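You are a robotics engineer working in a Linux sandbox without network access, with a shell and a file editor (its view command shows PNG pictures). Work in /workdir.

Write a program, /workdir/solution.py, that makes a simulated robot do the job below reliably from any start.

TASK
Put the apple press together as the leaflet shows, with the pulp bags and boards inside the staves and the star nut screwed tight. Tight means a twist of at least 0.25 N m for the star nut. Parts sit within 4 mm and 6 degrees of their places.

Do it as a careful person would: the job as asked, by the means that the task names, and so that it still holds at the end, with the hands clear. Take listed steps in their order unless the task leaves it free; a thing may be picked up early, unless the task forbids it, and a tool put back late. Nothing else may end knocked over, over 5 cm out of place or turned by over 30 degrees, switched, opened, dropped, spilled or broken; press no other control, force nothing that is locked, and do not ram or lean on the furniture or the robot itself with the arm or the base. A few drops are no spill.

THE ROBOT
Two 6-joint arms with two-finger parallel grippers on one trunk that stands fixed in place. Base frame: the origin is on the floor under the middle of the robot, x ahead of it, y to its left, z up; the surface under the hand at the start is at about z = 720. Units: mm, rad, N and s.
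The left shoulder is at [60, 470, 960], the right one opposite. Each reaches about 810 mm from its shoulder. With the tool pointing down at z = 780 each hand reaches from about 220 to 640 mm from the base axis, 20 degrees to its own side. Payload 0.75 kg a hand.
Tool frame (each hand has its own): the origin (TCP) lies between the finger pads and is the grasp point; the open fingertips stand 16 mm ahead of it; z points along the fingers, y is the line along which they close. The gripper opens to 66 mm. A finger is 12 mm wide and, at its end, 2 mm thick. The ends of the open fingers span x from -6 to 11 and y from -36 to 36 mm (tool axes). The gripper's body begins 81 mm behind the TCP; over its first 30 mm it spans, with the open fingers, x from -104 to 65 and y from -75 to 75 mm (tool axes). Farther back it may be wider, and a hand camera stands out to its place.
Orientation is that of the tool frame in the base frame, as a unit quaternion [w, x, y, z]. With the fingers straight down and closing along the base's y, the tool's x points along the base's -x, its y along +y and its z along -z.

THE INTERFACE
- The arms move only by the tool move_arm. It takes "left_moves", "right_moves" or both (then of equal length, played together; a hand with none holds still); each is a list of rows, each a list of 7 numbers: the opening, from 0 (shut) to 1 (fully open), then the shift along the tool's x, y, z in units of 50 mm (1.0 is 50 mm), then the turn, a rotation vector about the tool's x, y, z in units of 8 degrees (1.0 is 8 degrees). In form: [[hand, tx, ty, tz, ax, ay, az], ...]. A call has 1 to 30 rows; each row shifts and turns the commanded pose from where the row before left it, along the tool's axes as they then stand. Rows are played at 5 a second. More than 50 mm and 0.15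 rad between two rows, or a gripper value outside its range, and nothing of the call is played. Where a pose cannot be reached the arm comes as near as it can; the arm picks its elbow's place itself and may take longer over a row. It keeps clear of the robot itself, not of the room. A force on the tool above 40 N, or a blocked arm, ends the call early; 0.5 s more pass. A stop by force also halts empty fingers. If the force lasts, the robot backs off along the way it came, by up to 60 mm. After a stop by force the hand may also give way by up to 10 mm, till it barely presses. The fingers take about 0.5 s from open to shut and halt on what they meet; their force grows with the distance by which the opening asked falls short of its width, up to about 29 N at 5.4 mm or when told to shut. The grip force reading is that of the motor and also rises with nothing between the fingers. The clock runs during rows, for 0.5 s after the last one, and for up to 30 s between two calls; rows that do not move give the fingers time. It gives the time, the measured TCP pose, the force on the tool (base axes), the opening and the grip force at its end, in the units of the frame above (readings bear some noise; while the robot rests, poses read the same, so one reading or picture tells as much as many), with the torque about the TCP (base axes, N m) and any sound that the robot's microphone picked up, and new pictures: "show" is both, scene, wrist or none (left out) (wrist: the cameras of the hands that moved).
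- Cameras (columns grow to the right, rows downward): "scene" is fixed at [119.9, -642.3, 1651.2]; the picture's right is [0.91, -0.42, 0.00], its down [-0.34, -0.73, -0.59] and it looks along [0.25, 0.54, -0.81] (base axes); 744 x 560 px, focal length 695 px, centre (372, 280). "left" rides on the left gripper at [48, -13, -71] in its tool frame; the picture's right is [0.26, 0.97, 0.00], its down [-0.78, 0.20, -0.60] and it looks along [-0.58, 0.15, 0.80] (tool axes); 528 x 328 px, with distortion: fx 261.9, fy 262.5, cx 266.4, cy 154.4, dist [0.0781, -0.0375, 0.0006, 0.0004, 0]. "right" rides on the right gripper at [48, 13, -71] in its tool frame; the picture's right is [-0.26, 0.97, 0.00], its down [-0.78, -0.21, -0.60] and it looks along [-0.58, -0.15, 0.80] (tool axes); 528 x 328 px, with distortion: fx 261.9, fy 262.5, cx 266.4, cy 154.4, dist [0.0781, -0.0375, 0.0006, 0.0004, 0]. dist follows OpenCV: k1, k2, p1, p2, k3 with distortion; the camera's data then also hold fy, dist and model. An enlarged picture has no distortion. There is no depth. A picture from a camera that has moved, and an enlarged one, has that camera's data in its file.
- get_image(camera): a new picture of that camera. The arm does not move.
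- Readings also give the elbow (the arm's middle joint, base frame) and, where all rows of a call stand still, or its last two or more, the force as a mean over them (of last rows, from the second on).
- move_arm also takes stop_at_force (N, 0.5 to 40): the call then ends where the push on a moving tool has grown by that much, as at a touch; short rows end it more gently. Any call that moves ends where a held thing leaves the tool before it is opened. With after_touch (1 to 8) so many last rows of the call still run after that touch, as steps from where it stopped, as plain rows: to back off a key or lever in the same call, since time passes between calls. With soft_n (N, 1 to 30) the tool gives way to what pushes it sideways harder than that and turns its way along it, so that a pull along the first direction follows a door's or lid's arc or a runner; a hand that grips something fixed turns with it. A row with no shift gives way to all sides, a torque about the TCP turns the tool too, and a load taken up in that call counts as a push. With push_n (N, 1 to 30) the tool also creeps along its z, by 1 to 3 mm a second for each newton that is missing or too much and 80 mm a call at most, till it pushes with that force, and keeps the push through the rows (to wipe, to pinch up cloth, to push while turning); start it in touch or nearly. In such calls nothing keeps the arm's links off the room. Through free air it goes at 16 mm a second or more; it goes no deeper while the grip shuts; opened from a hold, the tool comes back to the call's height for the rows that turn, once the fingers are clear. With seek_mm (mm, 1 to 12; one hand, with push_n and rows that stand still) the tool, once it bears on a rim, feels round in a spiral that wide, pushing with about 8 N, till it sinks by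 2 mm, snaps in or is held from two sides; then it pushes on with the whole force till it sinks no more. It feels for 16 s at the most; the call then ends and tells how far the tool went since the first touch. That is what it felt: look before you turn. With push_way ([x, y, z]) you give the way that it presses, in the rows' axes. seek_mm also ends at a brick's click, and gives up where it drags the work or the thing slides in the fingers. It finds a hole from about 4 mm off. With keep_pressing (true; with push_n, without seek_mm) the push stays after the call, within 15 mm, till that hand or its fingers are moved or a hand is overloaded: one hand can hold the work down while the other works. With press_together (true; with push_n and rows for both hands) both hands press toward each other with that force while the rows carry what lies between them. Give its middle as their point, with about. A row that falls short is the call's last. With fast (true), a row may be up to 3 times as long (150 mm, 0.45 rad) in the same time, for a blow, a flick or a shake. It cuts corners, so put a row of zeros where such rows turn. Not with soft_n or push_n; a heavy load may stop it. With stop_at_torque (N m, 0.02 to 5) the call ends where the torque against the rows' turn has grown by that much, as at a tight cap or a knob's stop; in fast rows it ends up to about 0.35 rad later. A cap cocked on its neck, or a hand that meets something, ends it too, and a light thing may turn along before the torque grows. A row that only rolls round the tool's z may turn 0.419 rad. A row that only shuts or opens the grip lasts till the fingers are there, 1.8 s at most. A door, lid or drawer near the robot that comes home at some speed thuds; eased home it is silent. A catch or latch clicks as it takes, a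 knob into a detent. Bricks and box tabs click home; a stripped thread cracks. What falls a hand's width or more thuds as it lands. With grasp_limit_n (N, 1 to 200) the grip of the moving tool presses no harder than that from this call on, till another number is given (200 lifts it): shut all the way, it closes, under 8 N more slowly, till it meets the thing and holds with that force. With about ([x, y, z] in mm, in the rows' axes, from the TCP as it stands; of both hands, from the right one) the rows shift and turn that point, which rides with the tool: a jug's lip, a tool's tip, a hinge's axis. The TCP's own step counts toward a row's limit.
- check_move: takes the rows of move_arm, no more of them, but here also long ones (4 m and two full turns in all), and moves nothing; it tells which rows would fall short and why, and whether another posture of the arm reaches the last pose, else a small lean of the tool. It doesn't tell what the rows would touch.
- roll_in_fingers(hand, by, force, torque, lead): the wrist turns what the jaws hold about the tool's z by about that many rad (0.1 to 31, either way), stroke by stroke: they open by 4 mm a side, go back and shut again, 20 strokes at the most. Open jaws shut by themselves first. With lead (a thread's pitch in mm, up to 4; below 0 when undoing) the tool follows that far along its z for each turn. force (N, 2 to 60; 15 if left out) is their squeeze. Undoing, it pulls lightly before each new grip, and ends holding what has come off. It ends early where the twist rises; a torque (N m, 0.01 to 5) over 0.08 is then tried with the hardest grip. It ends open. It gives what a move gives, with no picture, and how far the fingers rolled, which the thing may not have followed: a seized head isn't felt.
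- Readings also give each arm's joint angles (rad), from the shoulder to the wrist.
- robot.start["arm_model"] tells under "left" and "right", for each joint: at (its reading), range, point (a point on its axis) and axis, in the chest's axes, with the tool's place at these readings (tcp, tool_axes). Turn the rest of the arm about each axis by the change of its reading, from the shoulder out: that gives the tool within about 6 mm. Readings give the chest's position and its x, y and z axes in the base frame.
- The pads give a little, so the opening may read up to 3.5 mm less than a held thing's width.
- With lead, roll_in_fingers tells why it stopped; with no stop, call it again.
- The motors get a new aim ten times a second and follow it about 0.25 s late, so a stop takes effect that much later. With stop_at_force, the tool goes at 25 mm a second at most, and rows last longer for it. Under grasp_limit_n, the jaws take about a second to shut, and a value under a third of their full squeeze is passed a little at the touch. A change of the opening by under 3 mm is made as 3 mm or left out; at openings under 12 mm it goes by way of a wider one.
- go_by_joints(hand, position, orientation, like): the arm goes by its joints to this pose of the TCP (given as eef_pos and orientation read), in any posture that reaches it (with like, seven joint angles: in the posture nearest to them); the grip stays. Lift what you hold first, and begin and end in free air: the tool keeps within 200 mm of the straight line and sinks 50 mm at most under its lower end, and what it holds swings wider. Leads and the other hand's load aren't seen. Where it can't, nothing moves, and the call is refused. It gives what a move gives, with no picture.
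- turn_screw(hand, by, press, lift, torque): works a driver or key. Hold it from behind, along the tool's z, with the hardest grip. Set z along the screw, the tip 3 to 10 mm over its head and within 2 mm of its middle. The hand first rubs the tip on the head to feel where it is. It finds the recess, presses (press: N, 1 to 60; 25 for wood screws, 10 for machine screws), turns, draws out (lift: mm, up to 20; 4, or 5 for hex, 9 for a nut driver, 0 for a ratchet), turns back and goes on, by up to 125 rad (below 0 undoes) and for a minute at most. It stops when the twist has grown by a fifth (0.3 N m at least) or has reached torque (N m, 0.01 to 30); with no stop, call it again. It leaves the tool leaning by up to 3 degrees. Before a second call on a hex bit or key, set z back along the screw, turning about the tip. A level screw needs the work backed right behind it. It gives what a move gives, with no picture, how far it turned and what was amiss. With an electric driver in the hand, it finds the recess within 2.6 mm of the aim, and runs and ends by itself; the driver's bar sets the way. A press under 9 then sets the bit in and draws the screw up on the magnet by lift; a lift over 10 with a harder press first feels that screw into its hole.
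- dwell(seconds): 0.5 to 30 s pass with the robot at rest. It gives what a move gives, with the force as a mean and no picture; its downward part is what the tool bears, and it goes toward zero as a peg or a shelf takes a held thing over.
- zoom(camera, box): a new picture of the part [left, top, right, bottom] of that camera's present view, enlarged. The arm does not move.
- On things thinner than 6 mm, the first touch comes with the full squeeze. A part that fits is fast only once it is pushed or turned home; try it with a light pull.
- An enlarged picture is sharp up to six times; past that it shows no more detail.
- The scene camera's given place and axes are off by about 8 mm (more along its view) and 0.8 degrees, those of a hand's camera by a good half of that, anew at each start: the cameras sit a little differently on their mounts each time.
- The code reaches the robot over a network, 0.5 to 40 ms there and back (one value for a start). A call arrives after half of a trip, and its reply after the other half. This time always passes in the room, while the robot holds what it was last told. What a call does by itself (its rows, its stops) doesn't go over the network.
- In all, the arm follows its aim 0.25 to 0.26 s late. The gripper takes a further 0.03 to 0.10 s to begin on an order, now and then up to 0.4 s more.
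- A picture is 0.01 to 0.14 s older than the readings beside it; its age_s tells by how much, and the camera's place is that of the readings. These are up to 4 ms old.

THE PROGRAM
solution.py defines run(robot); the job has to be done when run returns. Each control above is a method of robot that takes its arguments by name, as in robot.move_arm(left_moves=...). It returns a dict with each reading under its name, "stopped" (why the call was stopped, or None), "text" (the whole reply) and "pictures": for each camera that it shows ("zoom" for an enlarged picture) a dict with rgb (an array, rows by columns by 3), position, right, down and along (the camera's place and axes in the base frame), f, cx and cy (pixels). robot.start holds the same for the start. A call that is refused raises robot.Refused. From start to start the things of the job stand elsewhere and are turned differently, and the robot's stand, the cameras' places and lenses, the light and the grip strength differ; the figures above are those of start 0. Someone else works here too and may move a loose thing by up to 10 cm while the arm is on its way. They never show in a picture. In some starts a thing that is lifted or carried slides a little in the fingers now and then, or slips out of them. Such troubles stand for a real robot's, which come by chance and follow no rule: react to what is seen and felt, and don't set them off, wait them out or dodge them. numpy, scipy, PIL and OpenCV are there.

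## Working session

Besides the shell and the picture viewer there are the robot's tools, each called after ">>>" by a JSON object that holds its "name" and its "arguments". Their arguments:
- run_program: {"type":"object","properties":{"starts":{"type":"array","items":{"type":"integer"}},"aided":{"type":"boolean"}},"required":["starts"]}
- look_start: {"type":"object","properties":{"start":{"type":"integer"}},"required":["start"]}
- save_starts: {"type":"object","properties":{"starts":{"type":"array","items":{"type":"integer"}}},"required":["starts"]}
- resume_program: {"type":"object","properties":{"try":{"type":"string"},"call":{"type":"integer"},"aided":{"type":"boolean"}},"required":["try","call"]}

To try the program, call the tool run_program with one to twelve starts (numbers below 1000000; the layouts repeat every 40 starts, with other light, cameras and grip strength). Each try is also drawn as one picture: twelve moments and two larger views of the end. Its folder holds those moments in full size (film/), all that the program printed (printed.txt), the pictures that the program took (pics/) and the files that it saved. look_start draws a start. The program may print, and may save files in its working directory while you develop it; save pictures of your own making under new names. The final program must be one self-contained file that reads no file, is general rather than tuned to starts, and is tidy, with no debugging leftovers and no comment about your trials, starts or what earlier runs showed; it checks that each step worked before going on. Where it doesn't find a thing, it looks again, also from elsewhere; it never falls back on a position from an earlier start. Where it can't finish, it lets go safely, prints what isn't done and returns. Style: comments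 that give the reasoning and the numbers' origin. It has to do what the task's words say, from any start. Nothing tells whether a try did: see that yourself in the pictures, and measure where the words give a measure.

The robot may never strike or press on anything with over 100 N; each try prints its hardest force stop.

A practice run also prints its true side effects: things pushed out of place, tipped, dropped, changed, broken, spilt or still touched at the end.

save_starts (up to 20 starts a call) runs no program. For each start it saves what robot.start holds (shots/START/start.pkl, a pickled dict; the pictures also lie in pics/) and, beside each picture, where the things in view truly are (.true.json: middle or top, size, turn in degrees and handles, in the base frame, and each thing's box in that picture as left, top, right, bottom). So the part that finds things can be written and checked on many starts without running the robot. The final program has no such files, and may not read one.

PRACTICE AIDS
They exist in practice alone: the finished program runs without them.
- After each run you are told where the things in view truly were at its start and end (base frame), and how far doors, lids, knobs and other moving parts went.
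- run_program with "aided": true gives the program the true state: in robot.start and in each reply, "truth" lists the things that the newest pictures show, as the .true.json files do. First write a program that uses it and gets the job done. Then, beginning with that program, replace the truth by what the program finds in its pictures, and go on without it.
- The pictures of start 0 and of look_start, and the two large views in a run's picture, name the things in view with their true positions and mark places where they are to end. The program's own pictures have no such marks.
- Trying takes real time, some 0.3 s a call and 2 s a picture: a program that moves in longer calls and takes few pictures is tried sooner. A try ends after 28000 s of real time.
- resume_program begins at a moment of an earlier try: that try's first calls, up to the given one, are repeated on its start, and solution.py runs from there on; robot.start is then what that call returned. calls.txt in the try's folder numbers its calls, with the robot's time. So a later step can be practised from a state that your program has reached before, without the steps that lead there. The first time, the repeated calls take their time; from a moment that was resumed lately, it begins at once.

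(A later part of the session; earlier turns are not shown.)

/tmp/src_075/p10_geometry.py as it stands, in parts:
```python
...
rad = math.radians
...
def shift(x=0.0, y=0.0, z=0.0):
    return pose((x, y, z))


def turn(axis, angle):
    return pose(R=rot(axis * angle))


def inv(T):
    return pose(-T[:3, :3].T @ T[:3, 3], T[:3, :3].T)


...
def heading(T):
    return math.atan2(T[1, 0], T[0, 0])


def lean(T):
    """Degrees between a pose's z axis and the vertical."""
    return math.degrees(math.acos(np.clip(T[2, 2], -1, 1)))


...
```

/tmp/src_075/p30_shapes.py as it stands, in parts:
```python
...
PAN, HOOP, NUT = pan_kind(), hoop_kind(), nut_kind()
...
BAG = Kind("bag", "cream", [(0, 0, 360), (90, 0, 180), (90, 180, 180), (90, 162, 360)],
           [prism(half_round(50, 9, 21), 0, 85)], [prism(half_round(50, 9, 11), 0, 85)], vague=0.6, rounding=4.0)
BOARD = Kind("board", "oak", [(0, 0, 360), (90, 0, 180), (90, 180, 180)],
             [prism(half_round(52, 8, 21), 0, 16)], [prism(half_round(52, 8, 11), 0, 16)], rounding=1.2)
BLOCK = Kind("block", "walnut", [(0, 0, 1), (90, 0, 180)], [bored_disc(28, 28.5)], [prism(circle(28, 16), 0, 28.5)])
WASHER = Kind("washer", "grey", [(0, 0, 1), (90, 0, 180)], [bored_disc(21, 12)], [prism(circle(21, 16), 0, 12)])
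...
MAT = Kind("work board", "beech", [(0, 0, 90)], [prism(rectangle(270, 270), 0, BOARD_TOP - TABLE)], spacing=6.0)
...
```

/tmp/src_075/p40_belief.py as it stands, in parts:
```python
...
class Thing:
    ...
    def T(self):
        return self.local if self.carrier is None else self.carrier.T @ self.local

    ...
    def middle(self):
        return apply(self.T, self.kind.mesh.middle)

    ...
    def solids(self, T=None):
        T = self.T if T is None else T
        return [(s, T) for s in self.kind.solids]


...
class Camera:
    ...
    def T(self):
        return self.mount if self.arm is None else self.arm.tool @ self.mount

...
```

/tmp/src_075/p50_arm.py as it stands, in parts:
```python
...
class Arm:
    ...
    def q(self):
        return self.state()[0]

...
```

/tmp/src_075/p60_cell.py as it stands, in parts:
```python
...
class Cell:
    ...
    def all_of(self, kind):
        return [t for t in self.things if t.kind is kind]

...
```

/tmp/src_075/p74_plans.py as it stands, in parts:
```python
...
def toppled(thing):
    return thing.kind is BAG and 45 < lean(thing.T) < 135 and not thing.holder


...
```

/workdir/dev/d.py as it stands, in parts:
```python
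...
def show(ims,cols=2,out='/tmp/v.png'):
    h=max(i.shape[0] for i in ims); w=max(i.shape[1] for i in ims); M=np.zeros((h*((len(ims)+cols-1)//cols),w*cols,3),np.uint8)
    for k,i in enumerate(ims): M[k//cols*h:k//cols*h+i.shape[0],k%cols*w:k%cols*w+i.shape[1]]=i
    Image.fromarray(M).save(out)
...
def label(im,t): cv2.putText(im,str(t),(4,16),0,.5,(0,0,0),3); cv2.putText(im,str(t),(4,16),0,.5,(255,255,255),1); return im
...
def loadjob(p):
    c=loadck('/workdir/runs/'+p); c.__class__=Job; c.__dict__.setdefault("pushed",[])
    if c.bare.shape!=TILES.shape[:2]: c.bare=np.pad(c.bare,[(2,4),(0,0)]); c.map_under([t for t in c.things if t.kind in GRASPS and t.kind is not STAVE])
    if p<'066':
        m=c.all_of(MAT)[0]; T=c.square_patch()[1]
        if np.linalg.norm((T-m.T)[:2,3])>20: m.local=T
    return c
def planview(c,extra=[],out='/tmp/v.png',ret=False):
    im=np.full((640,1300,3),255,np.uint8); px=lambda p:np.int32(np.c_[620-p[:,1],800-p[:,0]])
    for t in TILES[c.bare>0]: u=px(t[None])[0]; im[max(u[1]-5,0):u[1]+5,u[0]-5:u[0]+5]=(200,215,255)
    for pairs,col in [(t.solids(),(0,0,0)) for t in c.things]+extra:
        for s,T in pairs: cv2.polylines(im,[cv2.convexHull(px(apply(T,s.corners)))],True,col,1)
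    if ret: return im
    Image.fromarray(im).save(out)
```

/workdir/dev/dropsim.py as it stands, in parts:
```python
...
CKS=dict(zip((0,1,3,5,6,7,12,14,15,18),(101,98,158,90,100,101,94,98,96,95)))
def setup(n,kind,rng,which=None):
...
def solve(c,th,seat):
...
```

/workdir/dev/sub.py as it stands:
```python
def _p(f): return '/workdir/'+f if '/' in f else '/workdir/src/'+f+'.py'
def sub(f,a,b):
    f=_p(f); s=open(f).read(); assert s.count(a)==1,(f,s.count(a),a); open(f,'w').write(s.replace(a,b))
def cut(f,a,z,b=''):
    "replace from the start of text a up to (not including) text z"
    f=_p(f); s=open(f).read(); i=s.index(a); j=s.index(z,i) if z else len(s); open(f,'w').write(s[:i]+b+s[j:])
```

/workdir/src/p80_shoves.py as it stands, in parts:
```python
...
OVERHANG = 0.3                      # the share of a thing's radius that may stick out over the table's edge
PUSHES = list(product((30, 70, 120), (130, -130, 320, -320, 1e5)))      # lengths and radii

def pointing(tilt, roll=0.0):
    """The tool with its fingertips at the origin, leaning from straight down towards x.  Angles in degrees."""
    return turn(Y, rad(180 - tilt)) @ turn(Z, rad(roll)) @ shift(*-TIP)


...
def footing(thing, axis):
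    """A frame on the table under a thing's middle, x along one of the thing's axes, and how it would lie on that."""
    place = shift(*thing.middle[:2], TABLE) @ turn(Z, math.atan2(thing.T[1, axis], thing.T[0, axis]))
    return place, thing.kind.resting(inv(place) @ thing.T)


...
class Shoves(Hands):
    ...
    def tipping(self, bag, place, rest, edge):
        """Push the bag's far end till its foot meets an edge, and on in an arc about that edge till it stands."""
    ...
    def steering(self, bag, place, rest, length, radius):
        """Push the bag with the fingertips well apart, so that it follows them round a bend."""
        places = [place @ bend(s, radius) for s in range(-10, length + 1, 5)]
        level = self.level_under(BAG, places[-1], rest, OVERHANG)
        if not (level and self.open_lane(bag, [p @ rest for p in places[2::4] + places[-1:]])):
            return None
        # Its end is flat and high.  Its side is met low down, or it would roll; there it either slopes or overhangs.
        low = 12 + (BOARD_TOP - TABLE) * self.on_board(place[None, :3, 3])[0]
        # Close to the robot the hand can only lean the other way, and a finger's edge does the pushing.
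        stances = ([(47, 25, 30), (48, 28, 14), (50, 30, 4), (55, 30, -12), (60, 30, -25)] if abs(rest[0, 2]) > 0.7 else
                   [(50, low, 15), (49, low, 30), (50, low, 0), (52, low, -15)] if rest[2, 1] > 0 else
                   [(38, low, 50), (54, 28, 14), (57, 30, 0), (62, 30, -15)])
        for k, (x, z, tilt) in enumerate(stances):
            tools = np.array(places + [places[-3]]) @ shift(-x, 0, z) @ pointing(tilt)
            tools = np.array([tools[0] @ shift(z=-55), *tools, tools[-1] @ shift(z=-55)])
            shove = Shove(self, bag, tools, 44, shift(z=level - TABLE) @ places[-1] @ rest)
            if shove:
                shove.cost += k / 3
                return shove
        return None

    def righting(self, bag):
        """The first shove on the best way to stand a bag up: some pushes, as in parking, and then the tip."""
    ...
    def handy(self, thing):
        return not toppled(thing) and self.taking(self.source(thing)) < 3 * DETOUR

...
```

View /tmp/drop_BAG.png

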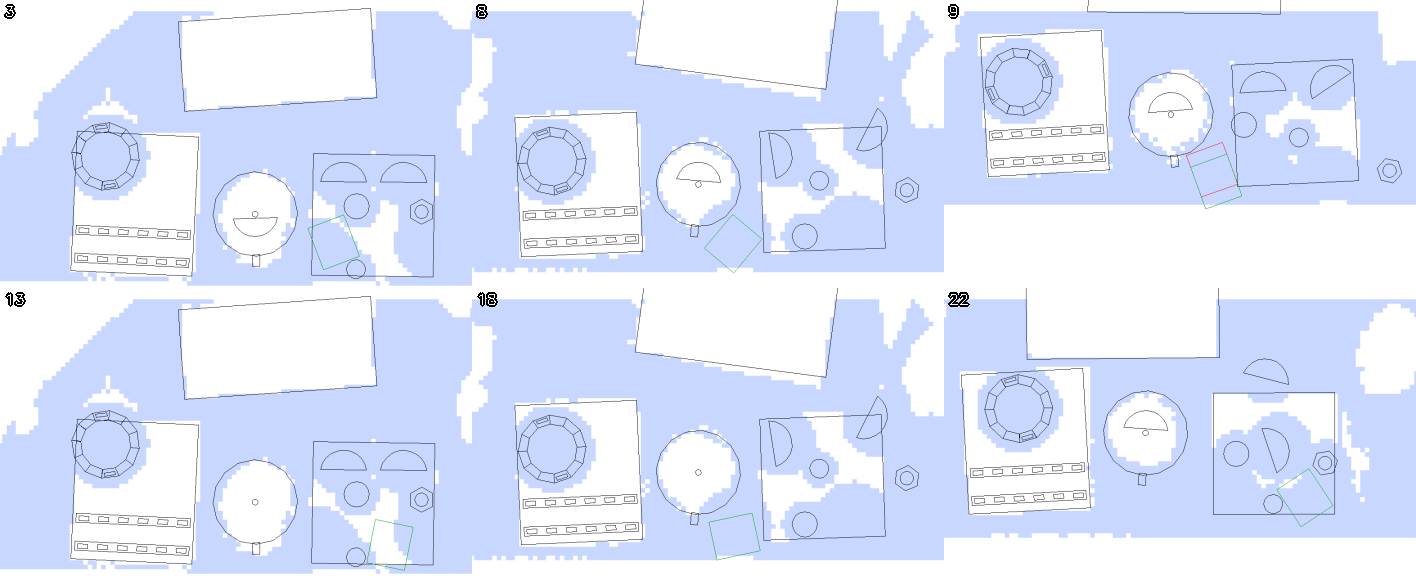

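```bash
cd /workdir && cat > /tmp/e3.py <<'E'
exec(open('/workdir/dev/sub.py').read())
f='p80_shoves'
sub(f,'''PUSHES = list(product((30, 70, 120), (130, -130, 320, -320, 1e5)))      # lengths and radii''',
'''# Lengths and radii.  Fingertips 44 mm apart cannot make a bag follow a much tighter bend than these.
PUSHES = [*product((30, 70, 120), (130, -130, 320, -320, 1e5)), *product((15, 30, 45), (60, -60)), (15, 1e5)]''')
sub(f,'''@ shift(-x, 0, z) @ pointing(tilt)''','''@ shift(-x, -600 / radius, z) @ pointing(tilt)''')
E
python /tmp/e3.py
cat > /tmp/dd.py <<'E'
import sys; A=sys.argv[1:]; __name__='x'
exec(open('/workdir/dev/dropsim.py').read())
for a in A:
    seed,i=map(int,a.split(':')); n=list(CKS)[i%10]; c,th,seat=setup(n,BAG,np.random.default_rng(seed*1000+i),[1,2])
    t0=time.time(); print(a,th.middle.round(),'flat', 'down' if th.T[2,1]>0 else 'up','axis',th.T[:2,2].round(2),[(t.kind.name,c.handy(t)) for t in c.things if t.kind in (BOARD,BLOCK,WASHER,NUT) and not c.handy(t)])
    keep=c.things; c.things=[t for t in keep if t.kind not in (BOARD,BLOCK,WASHER,NUT)]
    quarters=[turn(Z,rad(90*k)) for k in range(4)]; edges=[footing(*c.all_of(MAT),0)[0]@q@shift(-135) for q in quarters]; place,rest=footing(th,2)
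    print('   goals',[(e[:2,3].round(),[y for y in range(-105,106,30) if c.tipping(th,e@shift(-75,y),rest,e)]) for e in edges])
    print('   first pushes',[(round(math.degrees(heading(place@q))),sum(bool(c.steering(th,place@q,inv(q)@rest,*p)) for p in PUSHES)) for q in quarters],'bare plan',bool(c.righting(th)))
    c.things=keep; print('   ',solve(c,th,seat),round(time.time()-t0),flush=True)
E
export OMP_NUM_THREADS=1 OPENBLAS_NUM_THREADS=1
(timeout 500 python /tmp/dd.py 2:3 2:8 2:9 1:8 1:28 > /tmp/ds1.txt 2>&1 & timeout 500 python /tmp/dd.py 2:13 2:18 2:22 1:13 1:18 > /tmp/ds2.txt 2>&1; wait); cat /tmp/ds1.txt /tmp/ds2.txt
```

```text
2:3 [ 262. -271.  750.] flat up axis [-0.35  0.93] [('washer', False)]
   goals [(array([ 186., -358.]), []), (array([ 319., -495.]), [-75, -45, -15, 15, 45]), (array([ 456., -362.]), []), (array([ 323., -225.]), [])]
   first pushes [(111, 5), (-159, 7), (-69, 2), (21, 0)] bare plan True
    AAssssss! 27
2:8 [ 259. -110.  740.] flat up axis [0.65 0.76] []
   goals [(array([ 244., -314.]), []), (array([ 383., -444.]), [-75, -45, -15, 15, 45, 75, 105]), (array([ 513., -304.]), []), (array([ 374., -174.]), [-105])]
   first pushes [(50, 0), (140, 0), (-130, 0), (-40, 0)] bare plan False
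    X 9
2:9 [ 423. -126.  740.] flat down axis [-0.34  0.94] []
   goals [(array([ 392., -317.]), []), (array([ 533., -445.]), [-75, -45, -15, 15, 45, 75, 105]), (array([ 662., -304.]), []), (array([ 520., -176.]), [])]
   first pushes [(110, 1), (-160, 0), (-70, 0), (20, 0)] bare plan False
    pX 40
1:8 [ 248. -117.  740.] flat up axis [ 0.97 -0.24] []
   goals [(array([ 244., -314.]), []), (array([ 383., -444.]), [-75, -45, -15, 15, 45, 75, 105]), (array([ 513., -304.]), []), (array([ 374., -174.]), [-105])]
   first pushes [(-14, 0), (76, 0), (166, 0), (-104, 0)] bare plan False
    X 11
1:28 [ 263. -122.  740.] flat up axis [-0.52  0.85] []
   goals [(array([ 244., -314.]), []), (array([ 383., -444.]), [-75, -45, -15, 15, 45, 75, 105]), (array([ 513., -304.]), []), (array([ 374., -174.]), [-105])]
   first pushes [(121, 2), (-149, 0), (-59, 0), (31, 0)] bare plan False
    X 10
2:13 [ 229. -397.  750.] flat down axis [-0.2  -0.98] [('washer', False)]
   goals [(array([ 186., -358.]), []), (array([ 319., -495.]), [-75, -45, -15, 15, 45]), (array([ 456., -362.]), []), (array([ 323., -225.]), [])]
   first pushes [(-101, 0), (-11, 0), (79, 0), (169, 0)] bare plan False
    X 10
2:18 [ 248. -113.  740.] flat down axis [0.98 0.21] []
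   goals [(array([ 244., -314.]), []), (array([ 383., -444.]), [-75, -45, -15, 15, 45, 75, 105]), (array([ 513., -304.]), []), (array([ 374., -174.]), [-105])]
   first pushes [(12, 0), (102, 0), (-168, 0), (-78, 0)] bare plan False
    X 9
2:22 [ 334. -332.  750.] flat down axis [ 0.55 -0.83] []
   goals [(array([ 297., -264.]), []), (array([ 432., -398.]), []), (array([ 567., -263.]), []), (array([ 432., -128.]), [])]
   first pushes [(-57, 10), (33, 22), (123, 3), (-147, 0)] bare plan False
    Assssss! 39
1:13 [ 242. -424.  750.] flat up axis [-0.96 -0.27] []
   goals [(array([ 186., -358.]), []), (array([ 319., -495.]), [-75, -45, -15, 15, 45]), (array([ 456., -362.]), []), (array([ 323., -225.]), [])]
   first pushes [(-164, 2), (-74, 0), (16, 0), (106, 3)] bare plan False
    X 13
1:18 [ 268. -124.  740.] flat down axis [0.56 0.83] []
   goals [(array([ 244., -314.]), []), (array([ 383., -444.]), [-75, -45, -15, 15, 45, 75, 105]), (array([ 513., -304.]), []), (array([ 374., -174.]), [-105])]
   first pushes [(56, 0), (146, 1), (-124, 0), (-34, 0)] bare plan False
    pX 13
```

```bash
cd /workdir && ls -la dev/x_* && head -c 9000 <(for f in dev/x_bag*.py; do echo "#### $f"; cat $f; done); cat dev/t_drop.py
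```

```text
-rw-r--r-- 1 agent agent 3548 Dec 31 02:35 dev/x_bag.py
-rw-r--r-- 1 agent agent 2554 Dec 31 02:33 dev/x_bag_press.py
-rw-r--r-- 1 agent agent 2950 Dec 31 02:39 dev/x_board.py
-rw-r--r-- 1 agent agent  482 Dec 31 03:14 dev/x_coax.py
-rw-r--r-- 1 agent agent 1209 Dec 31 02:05 dev/x_lib.py
#### dev/x_bag.py
def poke(c,arm,th,points,u,leans,opening):
    "fingertips through points; u = push direction"
    best=None
    for s in (1,-1):
        tools=[]
        for p,l in zip(points,leans):
            z=u*math.sin(rad(l))-Z*math.cos(rad(l)); y=s*np.cross(Z,u); R=np.c_[np.cross(y,z),y,z]; tools.append(pose(p-R@[3,0,16],R))
        q=arm.joints_for(np.array(tools)); gap=min(Placed(arm.solids(x,opening)[2:]).gap(c.obstacles(arm,[th]),30) for x in q); cost=strain(q,np.array(tools)).max(); log('poke',s,cost,gap)
        if gap>5 and cost<99 and (best is None or cost<best[0]): best=cost,tools
    return best[1]
def snaps(c,bag,arm):
    for cam in (c.scene,arm.camera): cv2.imwrite('dbg/%04d_snap_%s.jpg'%(ROB.n,cam.name),c.picture(cam,samples(bag),90).rgb[...,::-1])
def measure(c,bag,T,E,n,arm,a0):
    pics=[c.picture(cam,samples(bag),70) for cam in (c.scene,arm.camera)]
    for p in pics: cv2.imwrite('dbg/%04d_snap_%s.jpg'%(ROB.n,p.camera.name),p.rgb[...,::-1])
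    c.things.remove(bag); best=[]; k=np.cross(Z,n)
    for a in (0,a0-18,a0-10,a0-2):
        for s in (0,-8): best.append(c.weigh(BAG,pose(E)@pose(np.zeros(3),rot(k*rad(a)))@pose(-E+Z*s)@T,spread(4,5),pics))
    c.things.append(bag); v,B=max(best,key=lambda b:b[0])
    log('   like',v,'lean',lean(B),'edge in bag',apply(inv(B),E),'tips in bag',apply(inv(B)@arm.tool,[3,0,16]))
def run(robot):
    global C
    r=begin(robot); C=c=pick(robot,CK); os.makedirs('dbg',exist_ok=True)
    try:
        bag=max(c.loose(BAG),key=lambda t:lean(t.T)); arm=c.arms[1]; mat=c.all_of(MAT)[0]
        c.go(c.arms[0],HOME)
        def flat(v): return unit(v*[1,1,0])
        def floor(p,z): return np.array([p[0],p[1],TABLE+z])
        def report(): log('bag in mat',apply(inv(mat.T),bag.middle),'axis',(inv(mat.T)@bag.T)[:3,2])
        u=flat(bag.T[:3,0]); u*=np.sign(u@(mat.middle-bag.middle+mat.T[:3,1]*(mat.T[:3,1]@(bag.middle-mat.middle))))
        m=floor(bag.middle,8); tools=poke(c,arm,bag,[m-u*62+Z*50,m-u*62,m-u*15,m-u*30,m-u*40+Z*50],u,[0]*5,50)
        arm.set_opening(50); arm.anchor(); c.approach(arm,tools[0]); arm.glide(*tools[1:],speed=.3,gain=0)
        bag.put(pose(u*35)@bag.T,spread(1,1)); log(c.look(bag,[spread((3,3,.3),(.3,.3,3)),spread((8,8,1),(1,1,8))])); report(); snaps(c,bag,arm)
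        n=mat.T[:3,1]; ax=flat(bag.T[:3,2]); ax*=np.sign(ax@n); mid=floor(bag.middle,24); start=mid-ax*56
        E=floor(mid+n*(n@(mat.middle-mid)-135),9)
        B=np.arange(10,102,7); arc=[E+np.interp(b,(10,45,80),(80,78,84))*(Z*math.sin(rad(b))-n*math.cos(rad(b))) for b in B]
        tools=poke(c,arm,bag,[start+Z*45,start]+arc+[arc[-1]+Z*40],n,[30]*2+list(np.interp(B,(14,60),(30,20)))+[20],20)
        arm.set_opening(20); arm.anchor(); c.approach(arm,tools[0]); arm.glide(*tools[1:3],speed=.25,gain=0)
        T=pose(floor(E-n*42.5,20.5))@pose(np.zeros(3),rot(np.cross(ax,n)))@pose(-bag.middle)@bag.T; measure(c,bag,T,E,n,arm,10)
        def lead(): return forward(arm.sign,arm.goal)[:3,3]-forward(arm.sign,arm.reading)[:3,3]
        log('F',vec(arm,'wrist_force'),'lead',lead())
        for k in range(3,len(tools)-1,4):
            arm.follow(list(arm.joints_for(np.array(tools[k:min(k+4,len(tools)-1)]))),gain=0); log('F',vec(arm,'wrist_force'),'lead',lead()); measure(c,bag,T,E,n,arm,B[min(k+1,len(B)-1)])
        arm.glide(tools[-1],speed=.15,gain=0); measure(c,bag,T,E,n,arm,100); log(c.look(mat,[spread((1,1,.3),(.1,.1,.5)),spread((6,6,.3),(.1,.1,2))]),mat.middle)
    except Exception: log(traceback.format_exc()); print('FAILED',traceback.format_exc().splitlines()[-1])
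#### dev/x_bag_press.py
def tipgrasp(): pass
def relook(c,th): return c.look(th,[spread((1,1,.3),(.3,.3,1)),spread((6,6,1),(1,1,8)),spread((20,20,1),(1,1,15))])
def angle_of(c,bag,T,pivot,k,ax,arm):
    pics=[c.picture(cam,samples(bag),50) for cam in (c.scene,arm.camera)]
    for p in pics: cv2.imwrite('dbg/%04d_snap_%s.jpg'%(ROB.n,p.camera.name),p.rgb[...,::-1])
    c.things.remove(bag); best=[]
    for a in (0,15,30,42,52,62,72,90):
        for s in (0,-10):
            best.append(c.weigh(BAG,pose(pivot+ax*s)@pose(np.zeros(3),rot(k*rad(a)))@pose(-pivot)@T,spread(4,5),pics))
    c.things.append(bag); v,B=max(best,key=lambda b:b[0])
    log('   like',v,'angle',lean(B)-90,'pivot moved',(apply(B,[0,9,85])-pivot)@ax,'tips in bag',apply(inv(B)@arm.tool,[3,0,16]))
def run(robot):
    global C
    r=begin(robot); C=c=pick(robot,CK); os.makedirs('dbg',exist_ok=True)
    try:
        bag=max(c.loose(BAG),key=lambda t:lean(t.T)); arm=c.arms[1]
        c.go(c.arms[0],HOME)
        d=9.; half=31.; h=math.sqrt(2500-half**2)-9
        R=np.c_[Z,np.cross(-Y,Z),-Y]; G=pose(np.array([0,h+9,85-d])-R@[3,0,16],R)
        arm.set_opening(2*half); arm.anchor()
        c.approach(arm,shift(z=30)@bag.T@G); relook(c,bag); T=bag.T; tool=T@G; ax=unit(T[:3,2]*[1,1,0]); log('bag',bag.middle,'lean',lean(bag.T))
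        arm.glide(shift(z=5)@tool,speed=.35); c.bring(arm,shift(z=5)@tool,tool,PAD,1.0,3)
        pivot=apply(T,[0,9,85]); tip=apply(tool,[3,0,16]); k=np.cross(Z,ax)
        def at(a):
            p=pivot+rot(k*rad(a))@(tip-pivot)+ax*np.interp(a,(0,4,20,40,55,90),(0,6,1,-4,-12,-42))-Z*np.interp(a,(0,20,45,90),(2,3.5,3.5,1))
            R=rot(k*rad(min(a,58)))@tool[:3,:3]; return pose(p-R@[3,0,16],R)
        def lead(): return forward(arm.sign,arm.goal)[:3,3]-forward(arm.sign,arm.reading)[:3,3]
        arm.glide(at(0),speed=.1,gain=0); log('pressed',vec(arm,'wrist_force'),arm.width)
        arm.opening=50; arm.send(arm.rows_to(arm.aim)*4,grasp_limit_n=6); log('pinched',vec(arm,'wrist_force'),arm.width)
        for A in ([1,2,4,7,11,16,22,29,36],[44,52,59],[66,73],[80,87]):
            arm.follow(list(arm.joints_for(np.array([at(a) for a in A]))),gain=0); F=vec(arm,'wrist_force')
            log('pivot',A[-1],'F',F@ax,F[2],'lead',lead()@ax,lead()[2],'w',arm.width,'low',Placed(arm.solids()[2:]).low[:,2].min())
            angle_of(c,bag,T,pivot,k,ax,arm)
        arm.opening=66; arm.glide(arm.tool@shift(z=-50),gain=0); angle_of(c,bag,T,pivot,k,ax,arm)
    except Exception: log(traceback.format_exc()); print('FAILED',traceback.format_exc().splitlines()[-1])
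# practice only: let parts fall during the carry, to exercise the recovery
class Enough(Exception): pass
D=dict(on=False,kind=None,park=False)
_go=Cell.go
def _dropgo(s,arm,q):
    way=arm.load and D['on'] and arm.load.kind is D['kind'] and s.route(arm,arm.q,q)
    if not way: return _go(s,arm,q)
    qs=arm.through(way); k=min(int(len(qs)*RNG.uniform(.2,.9)),len(qs)-3)
    arm.follow(qs[:k]); D['on']=False; th=arm.load; log('TESTDROP',th.kind.name,th.middle,k,'of',len(qs))
    D.update(falling=1,job=s); arm.opening=min(arm.gripped+8,66); arm.take(ROB.move_arm(**{arm.name+'_moves':arm.rows_through(qs[k:k+2])})); D['falling']=0
    arm.opening=0; arm.take(ROB.move_arm(**{arm.name+'_moves':arm.rows_to(arm.aim)*3})); arm.anchor()
    raise Interrupted(arm,'test drop')
Cell.go=_dropgo
_dl=Hands.deliver
def _parkdl(s,t,*a):
    if D['park'] and t.target.seat and not D['on']: raise Enough()
    if D['park'] and t.target.seat: s.approach(t.arm,t.target.way[-1]@t.goal@t.grasp); raise Enough()
    return _dl(s,t,*a)
Hands.deliver=_parkdl
_fa2=Job.find_again
def _ckfa(s,th):
    try: _fa2(s,th)
    finally: checkpoint(s,'found '+th.kind.name)
Job.find_again=_ckfa
def work(c):
    for arm in c.arms: arm.anchor()
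    c.survey(); early=RNG.uniform()<EARLY; log('MODE','early' if early else 'late'); res=[]
    for kind in dict.fromkeys(step[0].kind for step in STEPS):
        if early and kind is STAVE: D['park']=True; continue
        c.later=c.order(kind)
        for seat in list(c.later):
            if ROB.n>CAP: print(res); return
            del c.later[seat]; n0=ROB.n; D.update(kind=kind,on=kind is not STAVE and (early or kind not in (BAG,BOARD))); test=D['on']
            try: c.fill(seat); r='ok'
            except Enough:
                r='ok'
                for th in c.held(): c.attempt(c.set_down,th)
            except Stuck as e:
                r='FAIL '+str(e); log(traceback.format_exc()); checkpoint(c,'failed'); D.update(on=False,park=True); early=True
                for th in c.held(): c.attempt(c.set_down,th)
            if test or r!='ok': res.append(f'{kind.name} {n0}-{ROB.n} {r}'); log('RESULT',res[-1])
            if r!='ok' and kind is STAVE: break
    print(res)
    if not D['park']: c.tighten()
def run(robot):
    global RNG
    RNG=np.random.default_rng(int(abs(sum(robot.start['left_eef_pos'])*10))+SEED)
    c=Job(begin(robot)); finish(c,lambda:work(c))
EARLY,CAP,SEED=.6,1150,0
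```

```bash
cd /workdir && for d in runs/06[6-9]_* runs/07[0-5]_*; do [ -f $d/log.txt ] || continue; l=$(grep -E "examine True bag" $d/log.txt | sed -E 's/ +/ /g; s/\[ /[/g' | awk '{print}' | grep -vE "up \[[-0-9. ]+ [-0-9. ]+ -?(1\.|0\.9)[0-9]* *\]" | head -1 | cut -c1-130); [ -n "$l" ] && echo "$(basename $d) $l | pan $(grep -m1 -oE 'pan +\[[^]]*\]' $d/log.txt | head -1) makes $(grep -c 'make True.*bag' $d/log.txt)"; done; for d in runs/069_* runs/070_* runs/075_*; do echo "$(basename $d): $(grep -c slipped $d/printed.txt) $(grep slipped $d/printed.txt | awk '{print $2}' | tr '\n' ' ') | $(tail -1 $d/printed.txt | cut -c1-100)"; done
```

```text
073_start12  126 0 examine True bag at [521.77 -433.97 750.32] -> [521.19 -433.75 750.68] up [0.35 -0.94 0. ] | pan pan [ 490.25 -161.33  822.02] makes 18
073_start24  145 0 examine True bag at [271.61 -144.48 742.25] -> [271.33 -145.62 741.74] up [0.3 -0.95 0. ] | pan pan [427.02 -39.22 822.04] makes 1
073_start30  101 0 examine True bag at [420.78 -396.97 738.9 ] -> [419.8 -395.94 740.5 ] up [-0. -1. 0.] | pan pan [459.49  76.89 822.07] makes 3
073_start37  132 0 examine True bag at [389.72 -278.74 750.11] -> [389.82 -279.34 749.59] up [0. 1. 0.] | pan pan [408.47 -75.11 822.05] makes 6
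075_start47  103 0 examine True bag at [356.63 -409.42 778. ] -> [364.55 -430.16 740.34] up [-0. 1. -0.01] | pan pan [486.94  69.35 822.03] makes 0
069_start20: 0  | calls 1043 real 3117 cpu 176 undone: 
069_start21: 0  | calls 222 real 1123 cpu 288 undone: put in 1 x board, put in 12 x stave, put in 1 x hoop, put in 1 x
069_start22: 0  | calls 192 real 989 cpu 282 undone: put in 1 x board, put in 12 x stave, put in 1 x hoop, put in 1 x 
069_start23: 0  | calls 1065 real 3378 cpu 191 undone: 
069_start24: 0  | calls 1015 real 3098 cpu 180 undone: 
069_start25: 0  | calls 191 real 1113 cpu 316 undone: put in 1 x board, put in 12 x stave, put in 1 x hoop, put in 1 x
069_start26: 0  | calls 1058 real 3273 cpu 208 undone: 
069_start27: 0  | calls 1040 real 3100 cpu 179 undone: 
069_start28: 0  | calls 1213 real 3648 cpu 219 undone: 
069_start29: 0  | calls 1418 real 4003 cpu 666 undone: put in 1 x hoop, put in 1 x block, put in 1 x washer, put in 1 
070_start30: 1 bag  | Not done: put in 1 x bag, put in 2 x board, put in 12 x stave, put in 1 x hoop, put in 1 x block, pu
070_start31: 0  | The press is put together and its nut is tight.
070_start32: 0  | The press is put together and its nut is tight.
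070_start33: 0  | Not done: put in 2 x bag, put in 2 x board, put in 12 x stave, put in 1 x hoop, put in 1 x block, pu
070_start34: 1 bag  | Not done: put in 2 x bag, put in 2 x board, put in 12 x stave, put in 1 x hoop, put in 1 x block, pu
070_start35: 0  | The press is put together and its nut is tight.
070_start36: 0  | The press is put together and its nut is tight.
070_start37: 1 nut  | Not done: put in 1 x nut, screw the nut tight
070_start38: 0  | The press is put together and its nut is tight.
070_start39: 0  | Not done: put in 2 x bag, put in 2 x board, put in 12 x stave, put in 1 x hoop, put in 1 x block, pu
075_start40: 2 bag board  | calls 1045 real 3010 cpu 135 undone: 
075_start41: 1 washer  | calls 1353 real 3834 cpu 248 undone: 
075_start42: 1 board  | calls 1074 real 3039 cpu 163 undone: 
075_start43: 0  | calls 1152 real 3198 cpu 146 undone: 
075_start44: 0  | calls 1045 real 3020 cpu 140 undone: 
075_start45: 0  | calls 971 real 2792 cpu 114 undone: 
075_start46: 0  | calls 369 real 1293 cpu 340 undone: put in 1 x board, put in 12 x stave, put in 1 x hoop, put in 1 x
075_start47: 1 bag  | calls 144 real 773 cpu 286 undone: put in 2 x bag, put in 2 x board, put in 12 x stave, put in 1 x h
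075_start48: 1 hoop  | calls 1090 real 3045 cpu 164 undone: 
075_start49: 0  | calls 1112 real 3050 cpu 158 undone: 
```

```bash
cd /workdir && ls runs/073_start30/*.pkl runs/073_start37/*.pkl runs/073_start24/*.pkl | tr '\n' ' '; cat > /tmp/pv.py <<'E'
exec(open('/workdir/dev/d.py').read())
ims=[]
for p in sys.argv[1:]:
    c=loadjob(p); ims.append(label(cv2.resize(planview(c,[(t.solids(),(255,0,0)) for t in c.things if toppled(t)],ret=True),None,fx=.6,fy=.6,interpolation=cv2.INTER_AREA),p))
    print(p,[(t.kind.name,t.middle.round(),round(lean(t.T))) for t in c.things if t.kind in (BAG,BOARD)])
show(ims,2)
E
python /tmp/pv.py 073_start30/ck_101.pkl 073_start24/ck_145.pkl 073_start37/ck_132.pkl 073_start12/ck_126.pkl
```

```text
runs/073_start24/ck_107.pkl runs/073_start24/ck_145.pkl runs/073_start24/ck_168.pkl runs/073_start24/ck_190.pkl runs/073_start24/ck_213.pkl runs/073_start24/ck_308.pkl runs/073_start24/ck_330.pkl runs/073_start24/ck_363.pkl runs/073_start24/ck_438.pkl runs/073_start24/ck_491.pkl runs/073_start24/ck_539.pkl runs/073_start24/ck_591.pkl runs/073_start24/ck_641.pkl runs/073_start30/ck_107.pkl runs/073_start30/ck_139.pkl runs/073_start30/ck_157.pkl runs/073_start30/ck_175.pkl runs/073_start30/ck_232.pkl runs/073_start30/ck_244.pkl runs/073_start30/ck_285.pkl runs/073_start30/ck_367.pkl runs/073_start30/ck_413.pkl runs/073_start30/ck_445.pkl runs/073_start30/ck_474.pkl runs/073_start30/ck_539.pkl runs/073_start30/ck_576.pkl runs/073_start37/ck_132.pkl runs/073_start37/ck_174.pkl runs/073_start37/ck_221.pkl runs/073_start37/ck_281.pkl runs/073_start37/ck_298.pkl runs/073_start37/ck_315.pkl runs/073_start37/ck_332.pkl runs/073_start37/ck_349.pkl runs/073_start37/ck_367.pkl runs/073_start37/ck_391.pkl runs/073_start37/ck_432.pkl runs/073_start37/ck_472.pkl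 runs/073_start37/ck_503.pkl runs/073_start37/ck_535.pkl runs/073_start37/ck_572.pkl runs/073_start37/ck_599.pkl runs/073_start37/ck_630.pkl runs/073_start37/ck_772.pkl runs/073_start37/ck_805.pkl runs/073_start37/ck_860.pkl runs/073_start37/ck_92.pkl Traceback (most recent call last):
  File "/tmp/pv.py", line 4, in <module>
    c=loadjob(p); ims.append(label(cv2.resize(planview(c,[(t.solids(),(255,0,0)) for t in c.things if toppled(t)],ret=True),None,fx=.6,fy=.6,interpolation=cv2.INTER_AREA),p))
  File "<string>", line 71, in loadjob
  File "<string>", line 68, in loadck
  File "<string>", line 39, in restore
FileNotFoundError: [Errno 2] No such file or directory: '/workdir/runs/073_start30/ck_101.pkl'
```

View /tmp/v.png

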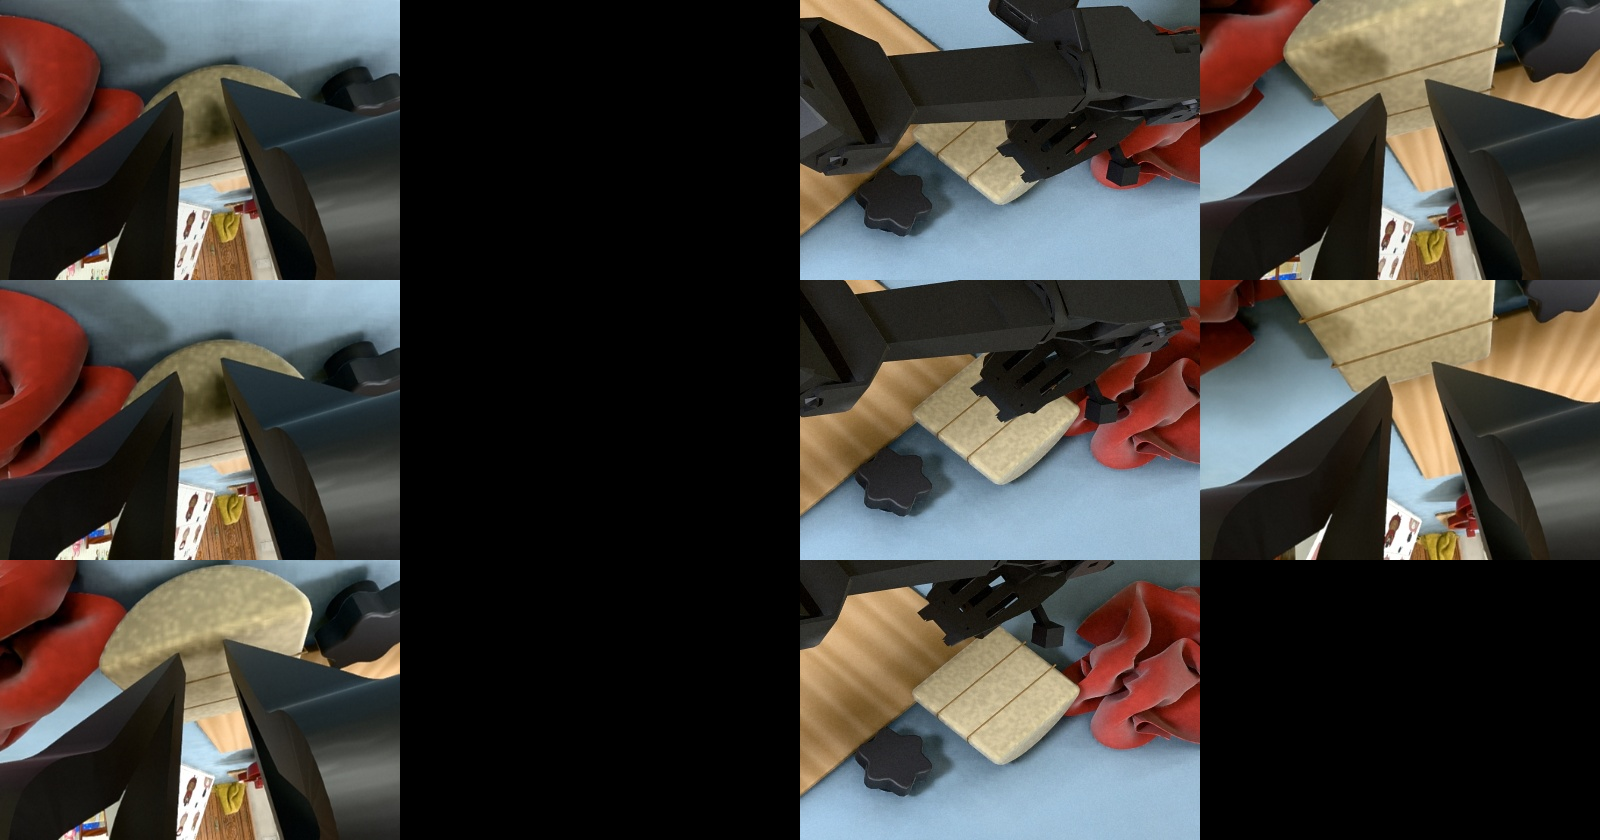

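```bash
cd /workdir && python /tmp/pv.py 073_start30/ck_107.pkl 073_start24/ck_145.pkl 073_start37/ck_132.pkl 073_start12/ck_126.pkl
```

```text
073_start30/ck_107.pkl [('board', array([ 660., -271.,  728.]), 0), ('board', array([ 570., -125.,  737.]), 0), ('bag', array([ 420., -396.,  740.]), 90), ('bag', array([345., -27., 762.]), 90)]
073_start24/ck_145.pkl [('bag', array([ 251., -419.,  771.]), 0), ('board', array([ 504., -375.,  737.]), 0), ('board', array([ 480., -241.,  737.]), 0), ('bag', array([ 271., -146.,  742.]), 90)]
073_start37/ck_132.pkl [('bag', array([ 305., -412.,  772.]), 0), ('board', array([ 586., -446.,  731.]), 7), ('board', array([ 526., -287.,  737.]), 0), ('bag', array([ 390., -279.,  750.]), 90)]
073_start12/ck_126.pkl [('bag', array([ 364., -344.,  771.]), 0), ('board', array([ 618., -528.,  735.]), 9), ('board', array([ 579., -350.,  737.]), 0), ('bag', array([ 521., -434.,  751.]), 90)]
```

View /tmp/v.png

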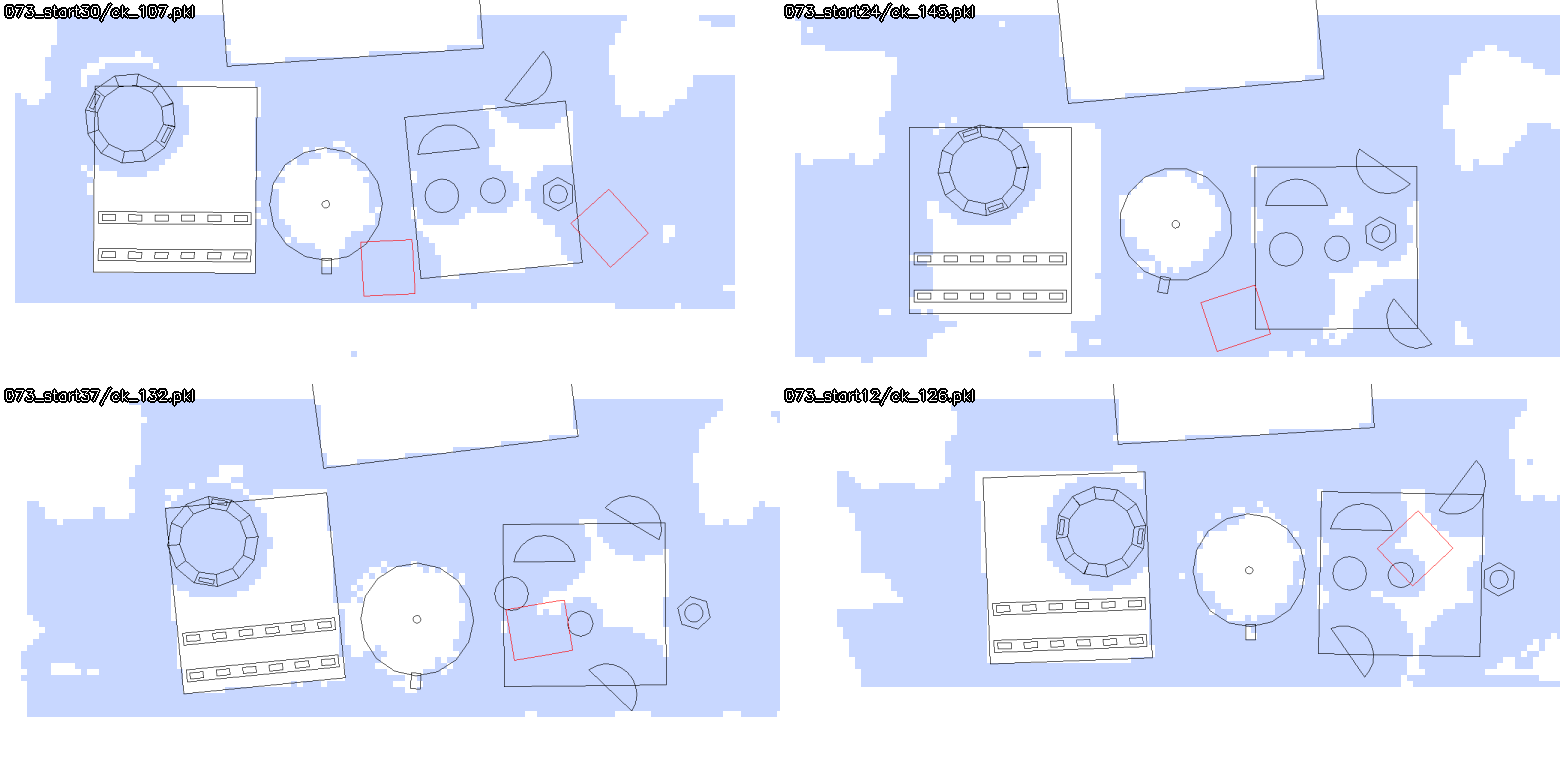

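```bash
cd /workdir && for f in $(grep -lE " pivot [0-9]" runs/0[3-7]*/log.txt 2>/dev/null); do echo "## $f"; grep -E "pivot|pressed|pinched" $f | sed -E 's/ +/ /g' | cut -c1-170; done | head -70; for f in $(grep -l "edge in bag" runs/0[3-7]*/log.txt 2>/dev/null | tail -1); do echo "## $f"; grep -E "edge in bag| F " $f | sed -E 's/ +/ /g' | cut -c1-170; done; cat dev/x_board.py | head -40
```

```text
## runs/047_start7/log.txt
 114 0 pressed w 28.70 tool [ 379.8 -472.77 772.76] lead 4.73 F [-8. 0.3 15.3] truth None
 116 0 pivot 16 w 28.10 tool [ 383.46 -482.88 768.94] lead 0.54 F [-4.6 1.6 2. ] truth None
 120 0 pivot 32 w 28.10 tool [ 386.94 -492.99 765.95] lead 0.27 F [-4.1 2. 1.8] truth None
 124 0 pivot 48 w 28.10 tool [ 390.04 -501.67 760.43] lead 0.26 F [-4.9 2. 2.4] truth None
 128 0 pivot 64 w 28.10 tool [ 392.1 -509.5 752.66] lead 0.38 F [-4.4 2.7 3. ] truth None
 132 0 pivot 80 w 28.10 tool [ 393.25 -513.8 743.02] lead 0.36 F [-3.8 1.1 3.1] truth None
## runs/049_start7/log.txt
 113 0 pressed w 27.50 tool [ 374.82 -460.26 775.86] lead 3.63 F [-2.9 0. 15.6] truth None
 114 196 pivot 12 F -4.24 9.60 lead 2.84 -2.95
 117 197 pivot 24 F -2.37 9.20 lead -0.47 -2.57
 120 199 pivot 36 F -1.44 6.50 lead -2.78 -2.34
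 123 201 pivot 48 F -1.33 5.80 lead -3.80 -2.14
 126 203 pivot 60 F -1.69 5.50 lead -3.83 -2.69
 129 205 pivot 72 F -0.46 7.80 lead -5.05 -2.95
 132 207 pivot 84 F -1.10 4.30 lead -2.83 -1.44
## runs/052_start7/log.txt
 113 0 pressed w 56.10 tool [ 374.27 -460.95 769.15] lead 3.46 F [-0.8 -0.3 16.7] truth None
 114 197 pivot 16 F -2.45 9.30 lead 0.37 -2.05 w 56.40 low 821.61
 117 198 pivot 36 F -2.09 7.10 lead -2.26 -1.71 w 56.30 low 788.77
 120 199 pivot 52 F -3.61 5.10 lead -0.66 -1.44 w 56.30 low 769.32
 123 200 pivot 66 F -2.15 4.50 lead -2.34 -2.87 w 56.30 low 764.17
 126 201 pivot 80 F -2.09 6.30 lead -2.88 -2.58 w 56.10 low 756.76
## runs/053_start7/log.txt
 115 0 pressed w 55.90 tool [ 374.01 -459.96 768.91] lead 3.19 F [-3.2 -0.8 16.5] truth None
 116 200 pivot 16 F -2.92 8.60 lead 1.00 -2.60 w 56.40 low 822.57
 120 0 seen True angle 13.80 pivot moved 0.68 tips in bag [ 0.56 42.61 77.39]
 121 202 pivot 36 F -2.51 3.00 lead -0.96 -2.00 w 55.90 low 788.71
 126 0 seen False angle 33.80 pivot moved 0.10 tips in bag [ 0.79 41.15 74.27]
 127 204 pivot 52 F -3.72 1.70 lead -1.58 -2.18 w 55.90 low 756.62
 131 0 seen False angle 49.79 pivot moved -0.37 tips in bag [ 0.28 41. 73.58]
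 132 205 pivot 59 F -3.25 1.90 lead -2.58 -2.68 w 55.90 low 741.82
 136 0 seen False angle 56.79 pivot moved -0.57 tips in bag [-0.12 41.8 74.03]
 137 206 pivot 66 F -4.04 3.20 lead -0.87 -3.41 w 55.90 low 737.12
 141 0 seen False angle 63.79 pivot moved -0.77 tips in bag [ 0.61 40.26 72.71]
 142 207 pivot 73 F -3.59 2.70 lead -1.63 -2.47 w 55.90 low 732.54
 146 0 seen False angle 70.78 pivot moved -0.95 tips in bag [ 0.09 40.16 74.1 ]
 147 209 pivot 80 F -3.61 3.90 lead -0.63 -3.59 w 55.90 low 730.02
 151 0 seen False angle 77.77 pivot moved -1.11 tips in bag [ 1.03 39.12 73.19]
## runs/054_start7/log.txt
 109 192 pressed [-0.1 0.9 11. ] 61.90
 110 198 pinched [ 0.2 0.1 16.3] 61.70
 111 200 pivot 16 F -4.06 6.20 lead 0.91 -2.11 w 59.80 low 821.89
 113 0 like 0.65 angle 14.40 pivot moved 1.09 tips in bag [ 0.01 41.4 75.96]
 114 202 pivot 36 F -1.95 6.50 lead -3.19 -2.38 w 58.30 low 789.21
 116 0 like 0.61 angle 30.36 pivot moved 0.45 tips in bag [-0.98 42.82 76.27]
 117 205 pivot 52 F -2.09 4.50 lead -5.13 -2.26 w 56.40 low 756.55
 119 0 like 0.56 angle 43.53 pivot moved 0.81 tips in bag [-1.03 42.46 75.96]
 120 207 pivot 59 F -0.35 6.90 lead -5.86 -2.82 w 54.40 low 743.91
 122 0 like 0.61 angle 49.58 pivot moved -1.53 tips in bag [-1.1 44.28 77.19]
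 123 209 pivot 66 F -0.76 7.20 lead -5.47 -4.21 w 54.20 low 742.24
 125 0 like 0.57 angle 56.54 pivot moved -5.02 tips in bag [-4.45 46.72 75.95]
 126 212 pivot 73 F -0.37 6.10 lead -8.23 -3.14 w 50.20 low 738.16
 128 0 like 0.57 angle 60.25 pivot moved -2.17 tips in bag [-1.41 44.85 79.11]
 129 214 pivot 80 F -0.33 4.70 lead -7.20 -1.22 w 35.00 low 733.88
 131 0 like 0.59 angle 58.72 pivot moved -8.42 tips in bag [-4.09 47.92 87.5 ]
 134 0 like 0.49 angle -0.33 pivot moved -8.19 tips in bag [ -5.75 55.59 163.8 ]
## runs/055_start7/log.txt
 111 196 pressed [-0.8 -0.4 13.7] 62.20
 112 202 pinched [-2.4 -0.5 16.6] 61.20
 113 204 pivot 36 F -2.09 4.80 lead -2.10 -2.89 w 58.00 low 788.95
 115 0 like 0.57 angle 29.34 pivot moved -0.83 tips in bag [-0.38 43.18 77.89]
 116 207 pivot 59 F -3.33 2.80 lead -1.71 -1.65 w 57.10 low 741.88
 118 0 like 0.48 angle -1.00 pivot moved 0.32 tips in bag [-0.64 33.51 92.68]
 119 209 pivot 73 F 2.53 2.00 lead -2.67 -2.19 w 57.10 low 736.95
 121 0 like 0.53 angle -0.58 pivot moved -3.41 tips in bag [-0.94 28.84 90.03]
 122 211 pivot 87 F 3.99 1.70 lead -2.46 -0.51 w 57.10 low 728.19
 124 0 like 0.65 angle -0.67 pivot moved -10.82 tips in bag [-0.99 20.57 88.48]
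 127 0 like 0.48 angle -0.53 pivot moved -11.02 tips in bag [ -0.18 48.48 132.37]
## runs/056_start7/log.txt
## runs/059_start7/log.txt
 116 0 like 0.66 lean 86.68 edge in bag [ 7.32 22.53 2.39] tips in bag [ 9.05 31.88 91.99]
 116 0 F [ 4.9 -7.1 -4.6] lead [-0.52 10.15 -0.71]
 117 204 F [ 6. -6. -0.9] lead [-3.05 11.25 -2.33]
 119 0 like 0.63 lean 53.16 edge in bag [ 2.84 29.32 -0.56] tips in bag [12.19 25.62 87.77]
 120 206 F [-5.4 -4. 2.3] lead [-2.66 4.32 -3.78]
 122 0 like 0.34 lean 37.13 edge in bag [ 4.86 15.99 -4.27] tips in bag [13.77 32.66 80.57]
 123 208 F [-7.5 -0.5 10.3] lead [-2.58 -2.73 -3.76]
 125 0 like 0.49 lean 2.08 edge in bag [ 7.74 16.98 1.15] tips in bag [10.73 28.76 88.27]
 126 209 F [-7.6 -5.2 17.6] lead [-4.47 2.89 -5.95]
 128 0 like 0.49 lean 1.07 edge in bag [ 7.8 17.68 -0.25] tips in bag [11.48 29.32 88.31]
 131 0 like 0.56 lean 0.40 edge in bag [ 7.24 16.72 0.47] tips in bag [ 9.21 33.66 124.64]
def fingertip(p,ahead,closing,opening):
    "tool pose that puts the +y finger's inner tip edge at p"
    R=np.stack([np.cross(closing,ahead),closing,ahead],-1); return pose(p-R@[3,opening/2,16],R)
def options(c,arm,th,rolls):
    out=[]; S=shoulder(arm.sign); top=th.T if th.T[2,2]>0 else th.T@GRASPS[BOARD].symmetries[1]
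    obst=c.obstacles(arm,[th]); body=Placed(th.solids())
    for p in apply(top,ring(np.r_[half_round(44,16,9),half_round(36,16,5)],16)):
        u=unit((p-S)*[1,1,0])
        for l in (28,36,44,52):
            for az in (0,20,-20):
                v=rot(Z*rad(az))@u; z=v*math.sin(rad(l))-Z*math.cos(rad(l)); side=np.cross(Z,v); up=np.cross(z,side); up*=np.sign(up[2])
                for roll in rolls:
                    y=side*math.cos(rad(roll))+up*math.sin(rad(roll)); w=min(11/y[2],60)
                    for s in (1,-1):
                        T=fingertip(p,z,y,w)@turn(Z,math.pi*(s<0)); tools=np.array([T,shift(z=-6)@T,shift(z=30)@T,pose(-u*80)@T]); q=arm.joints_for(tools)
                        cost=strain(q,tools).max()
                        if cost<99 and np.ptp(q,axis=0).max()<1: out.append((cost,T,w,s,u,l,az,roll,q))
    for cost,T,w,s,u,l,az,roll,q in sorted(out,key=lambda o:o[0]):
        H=hand_solids(T,w); low=[H[s>0]]
        if Placed(low).gap(body,3)>=3 and min(Placed(arm.solids(x,w)[2:]).gap(obst,8) for x in q[[0,3]])>=6 and Placed(H[:2]).gap(obst,2)>1:
            log('option',cost,w,s,l,az,roll,q[0]); return T,w,u
def snaps(c,th,arm):
    for cam in (c.scene,arm.camera): cv2.imwrite('dbg/%04d_snap_%s.jpg'%(ROB.n,cam.name),c.picture(cam,samples(th),90).rgb[...,::-1])
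def run(robot):
    global C
    r=begin(robot); C=c=pick(robot,CK); os.makedirs('dbg',exist_ok=True)
    try:
        arm=c.arms[1]; c.go(c.arms[0],HOME)
        for th,rolls in zip(sorted(c.loose(BOARD),key=lambda t:-t.middle[1]),((25,155),(90,))):
            log('board',th.middle,'taking',c.taking(c.source(th)))
            o=options(c,arm,th,rolls) or options(c,arm,th,(90,55,125))
            if not o: continue
            T,w,u=o; G=inv(th.T)@T
            arm.set_opening(w); arm.anchor(); c.approach(arm,shift(z=30)@T); relook(c,th); T=th.T@G
            arm.glide(shift(z=8)@T,speed=.35); c.bring(arm,shift(z=8)@T,T,PAD,1.2,3)
            def lead(): return forward(arm.sign,arm.goal)[:3,3]-forward(arm.sign,arm.reading)[:3,3]
            log('F',vec(arm,'wrist_force'),'lead',lead())
            arm.glide(shift(z=-6)@T,speed=.15,gain=0); log('F',vec(arm,'wrist_force'),'lead',lead()); snaps(c,th,arm)
            for d in (25,70):
                arm.glide(pose(-u*d-Z*6)@T,speed=.2,gain=0); log('F',vec(arm,'wrist_force'),'lead',lead()); snaps(c,th,arm)
```

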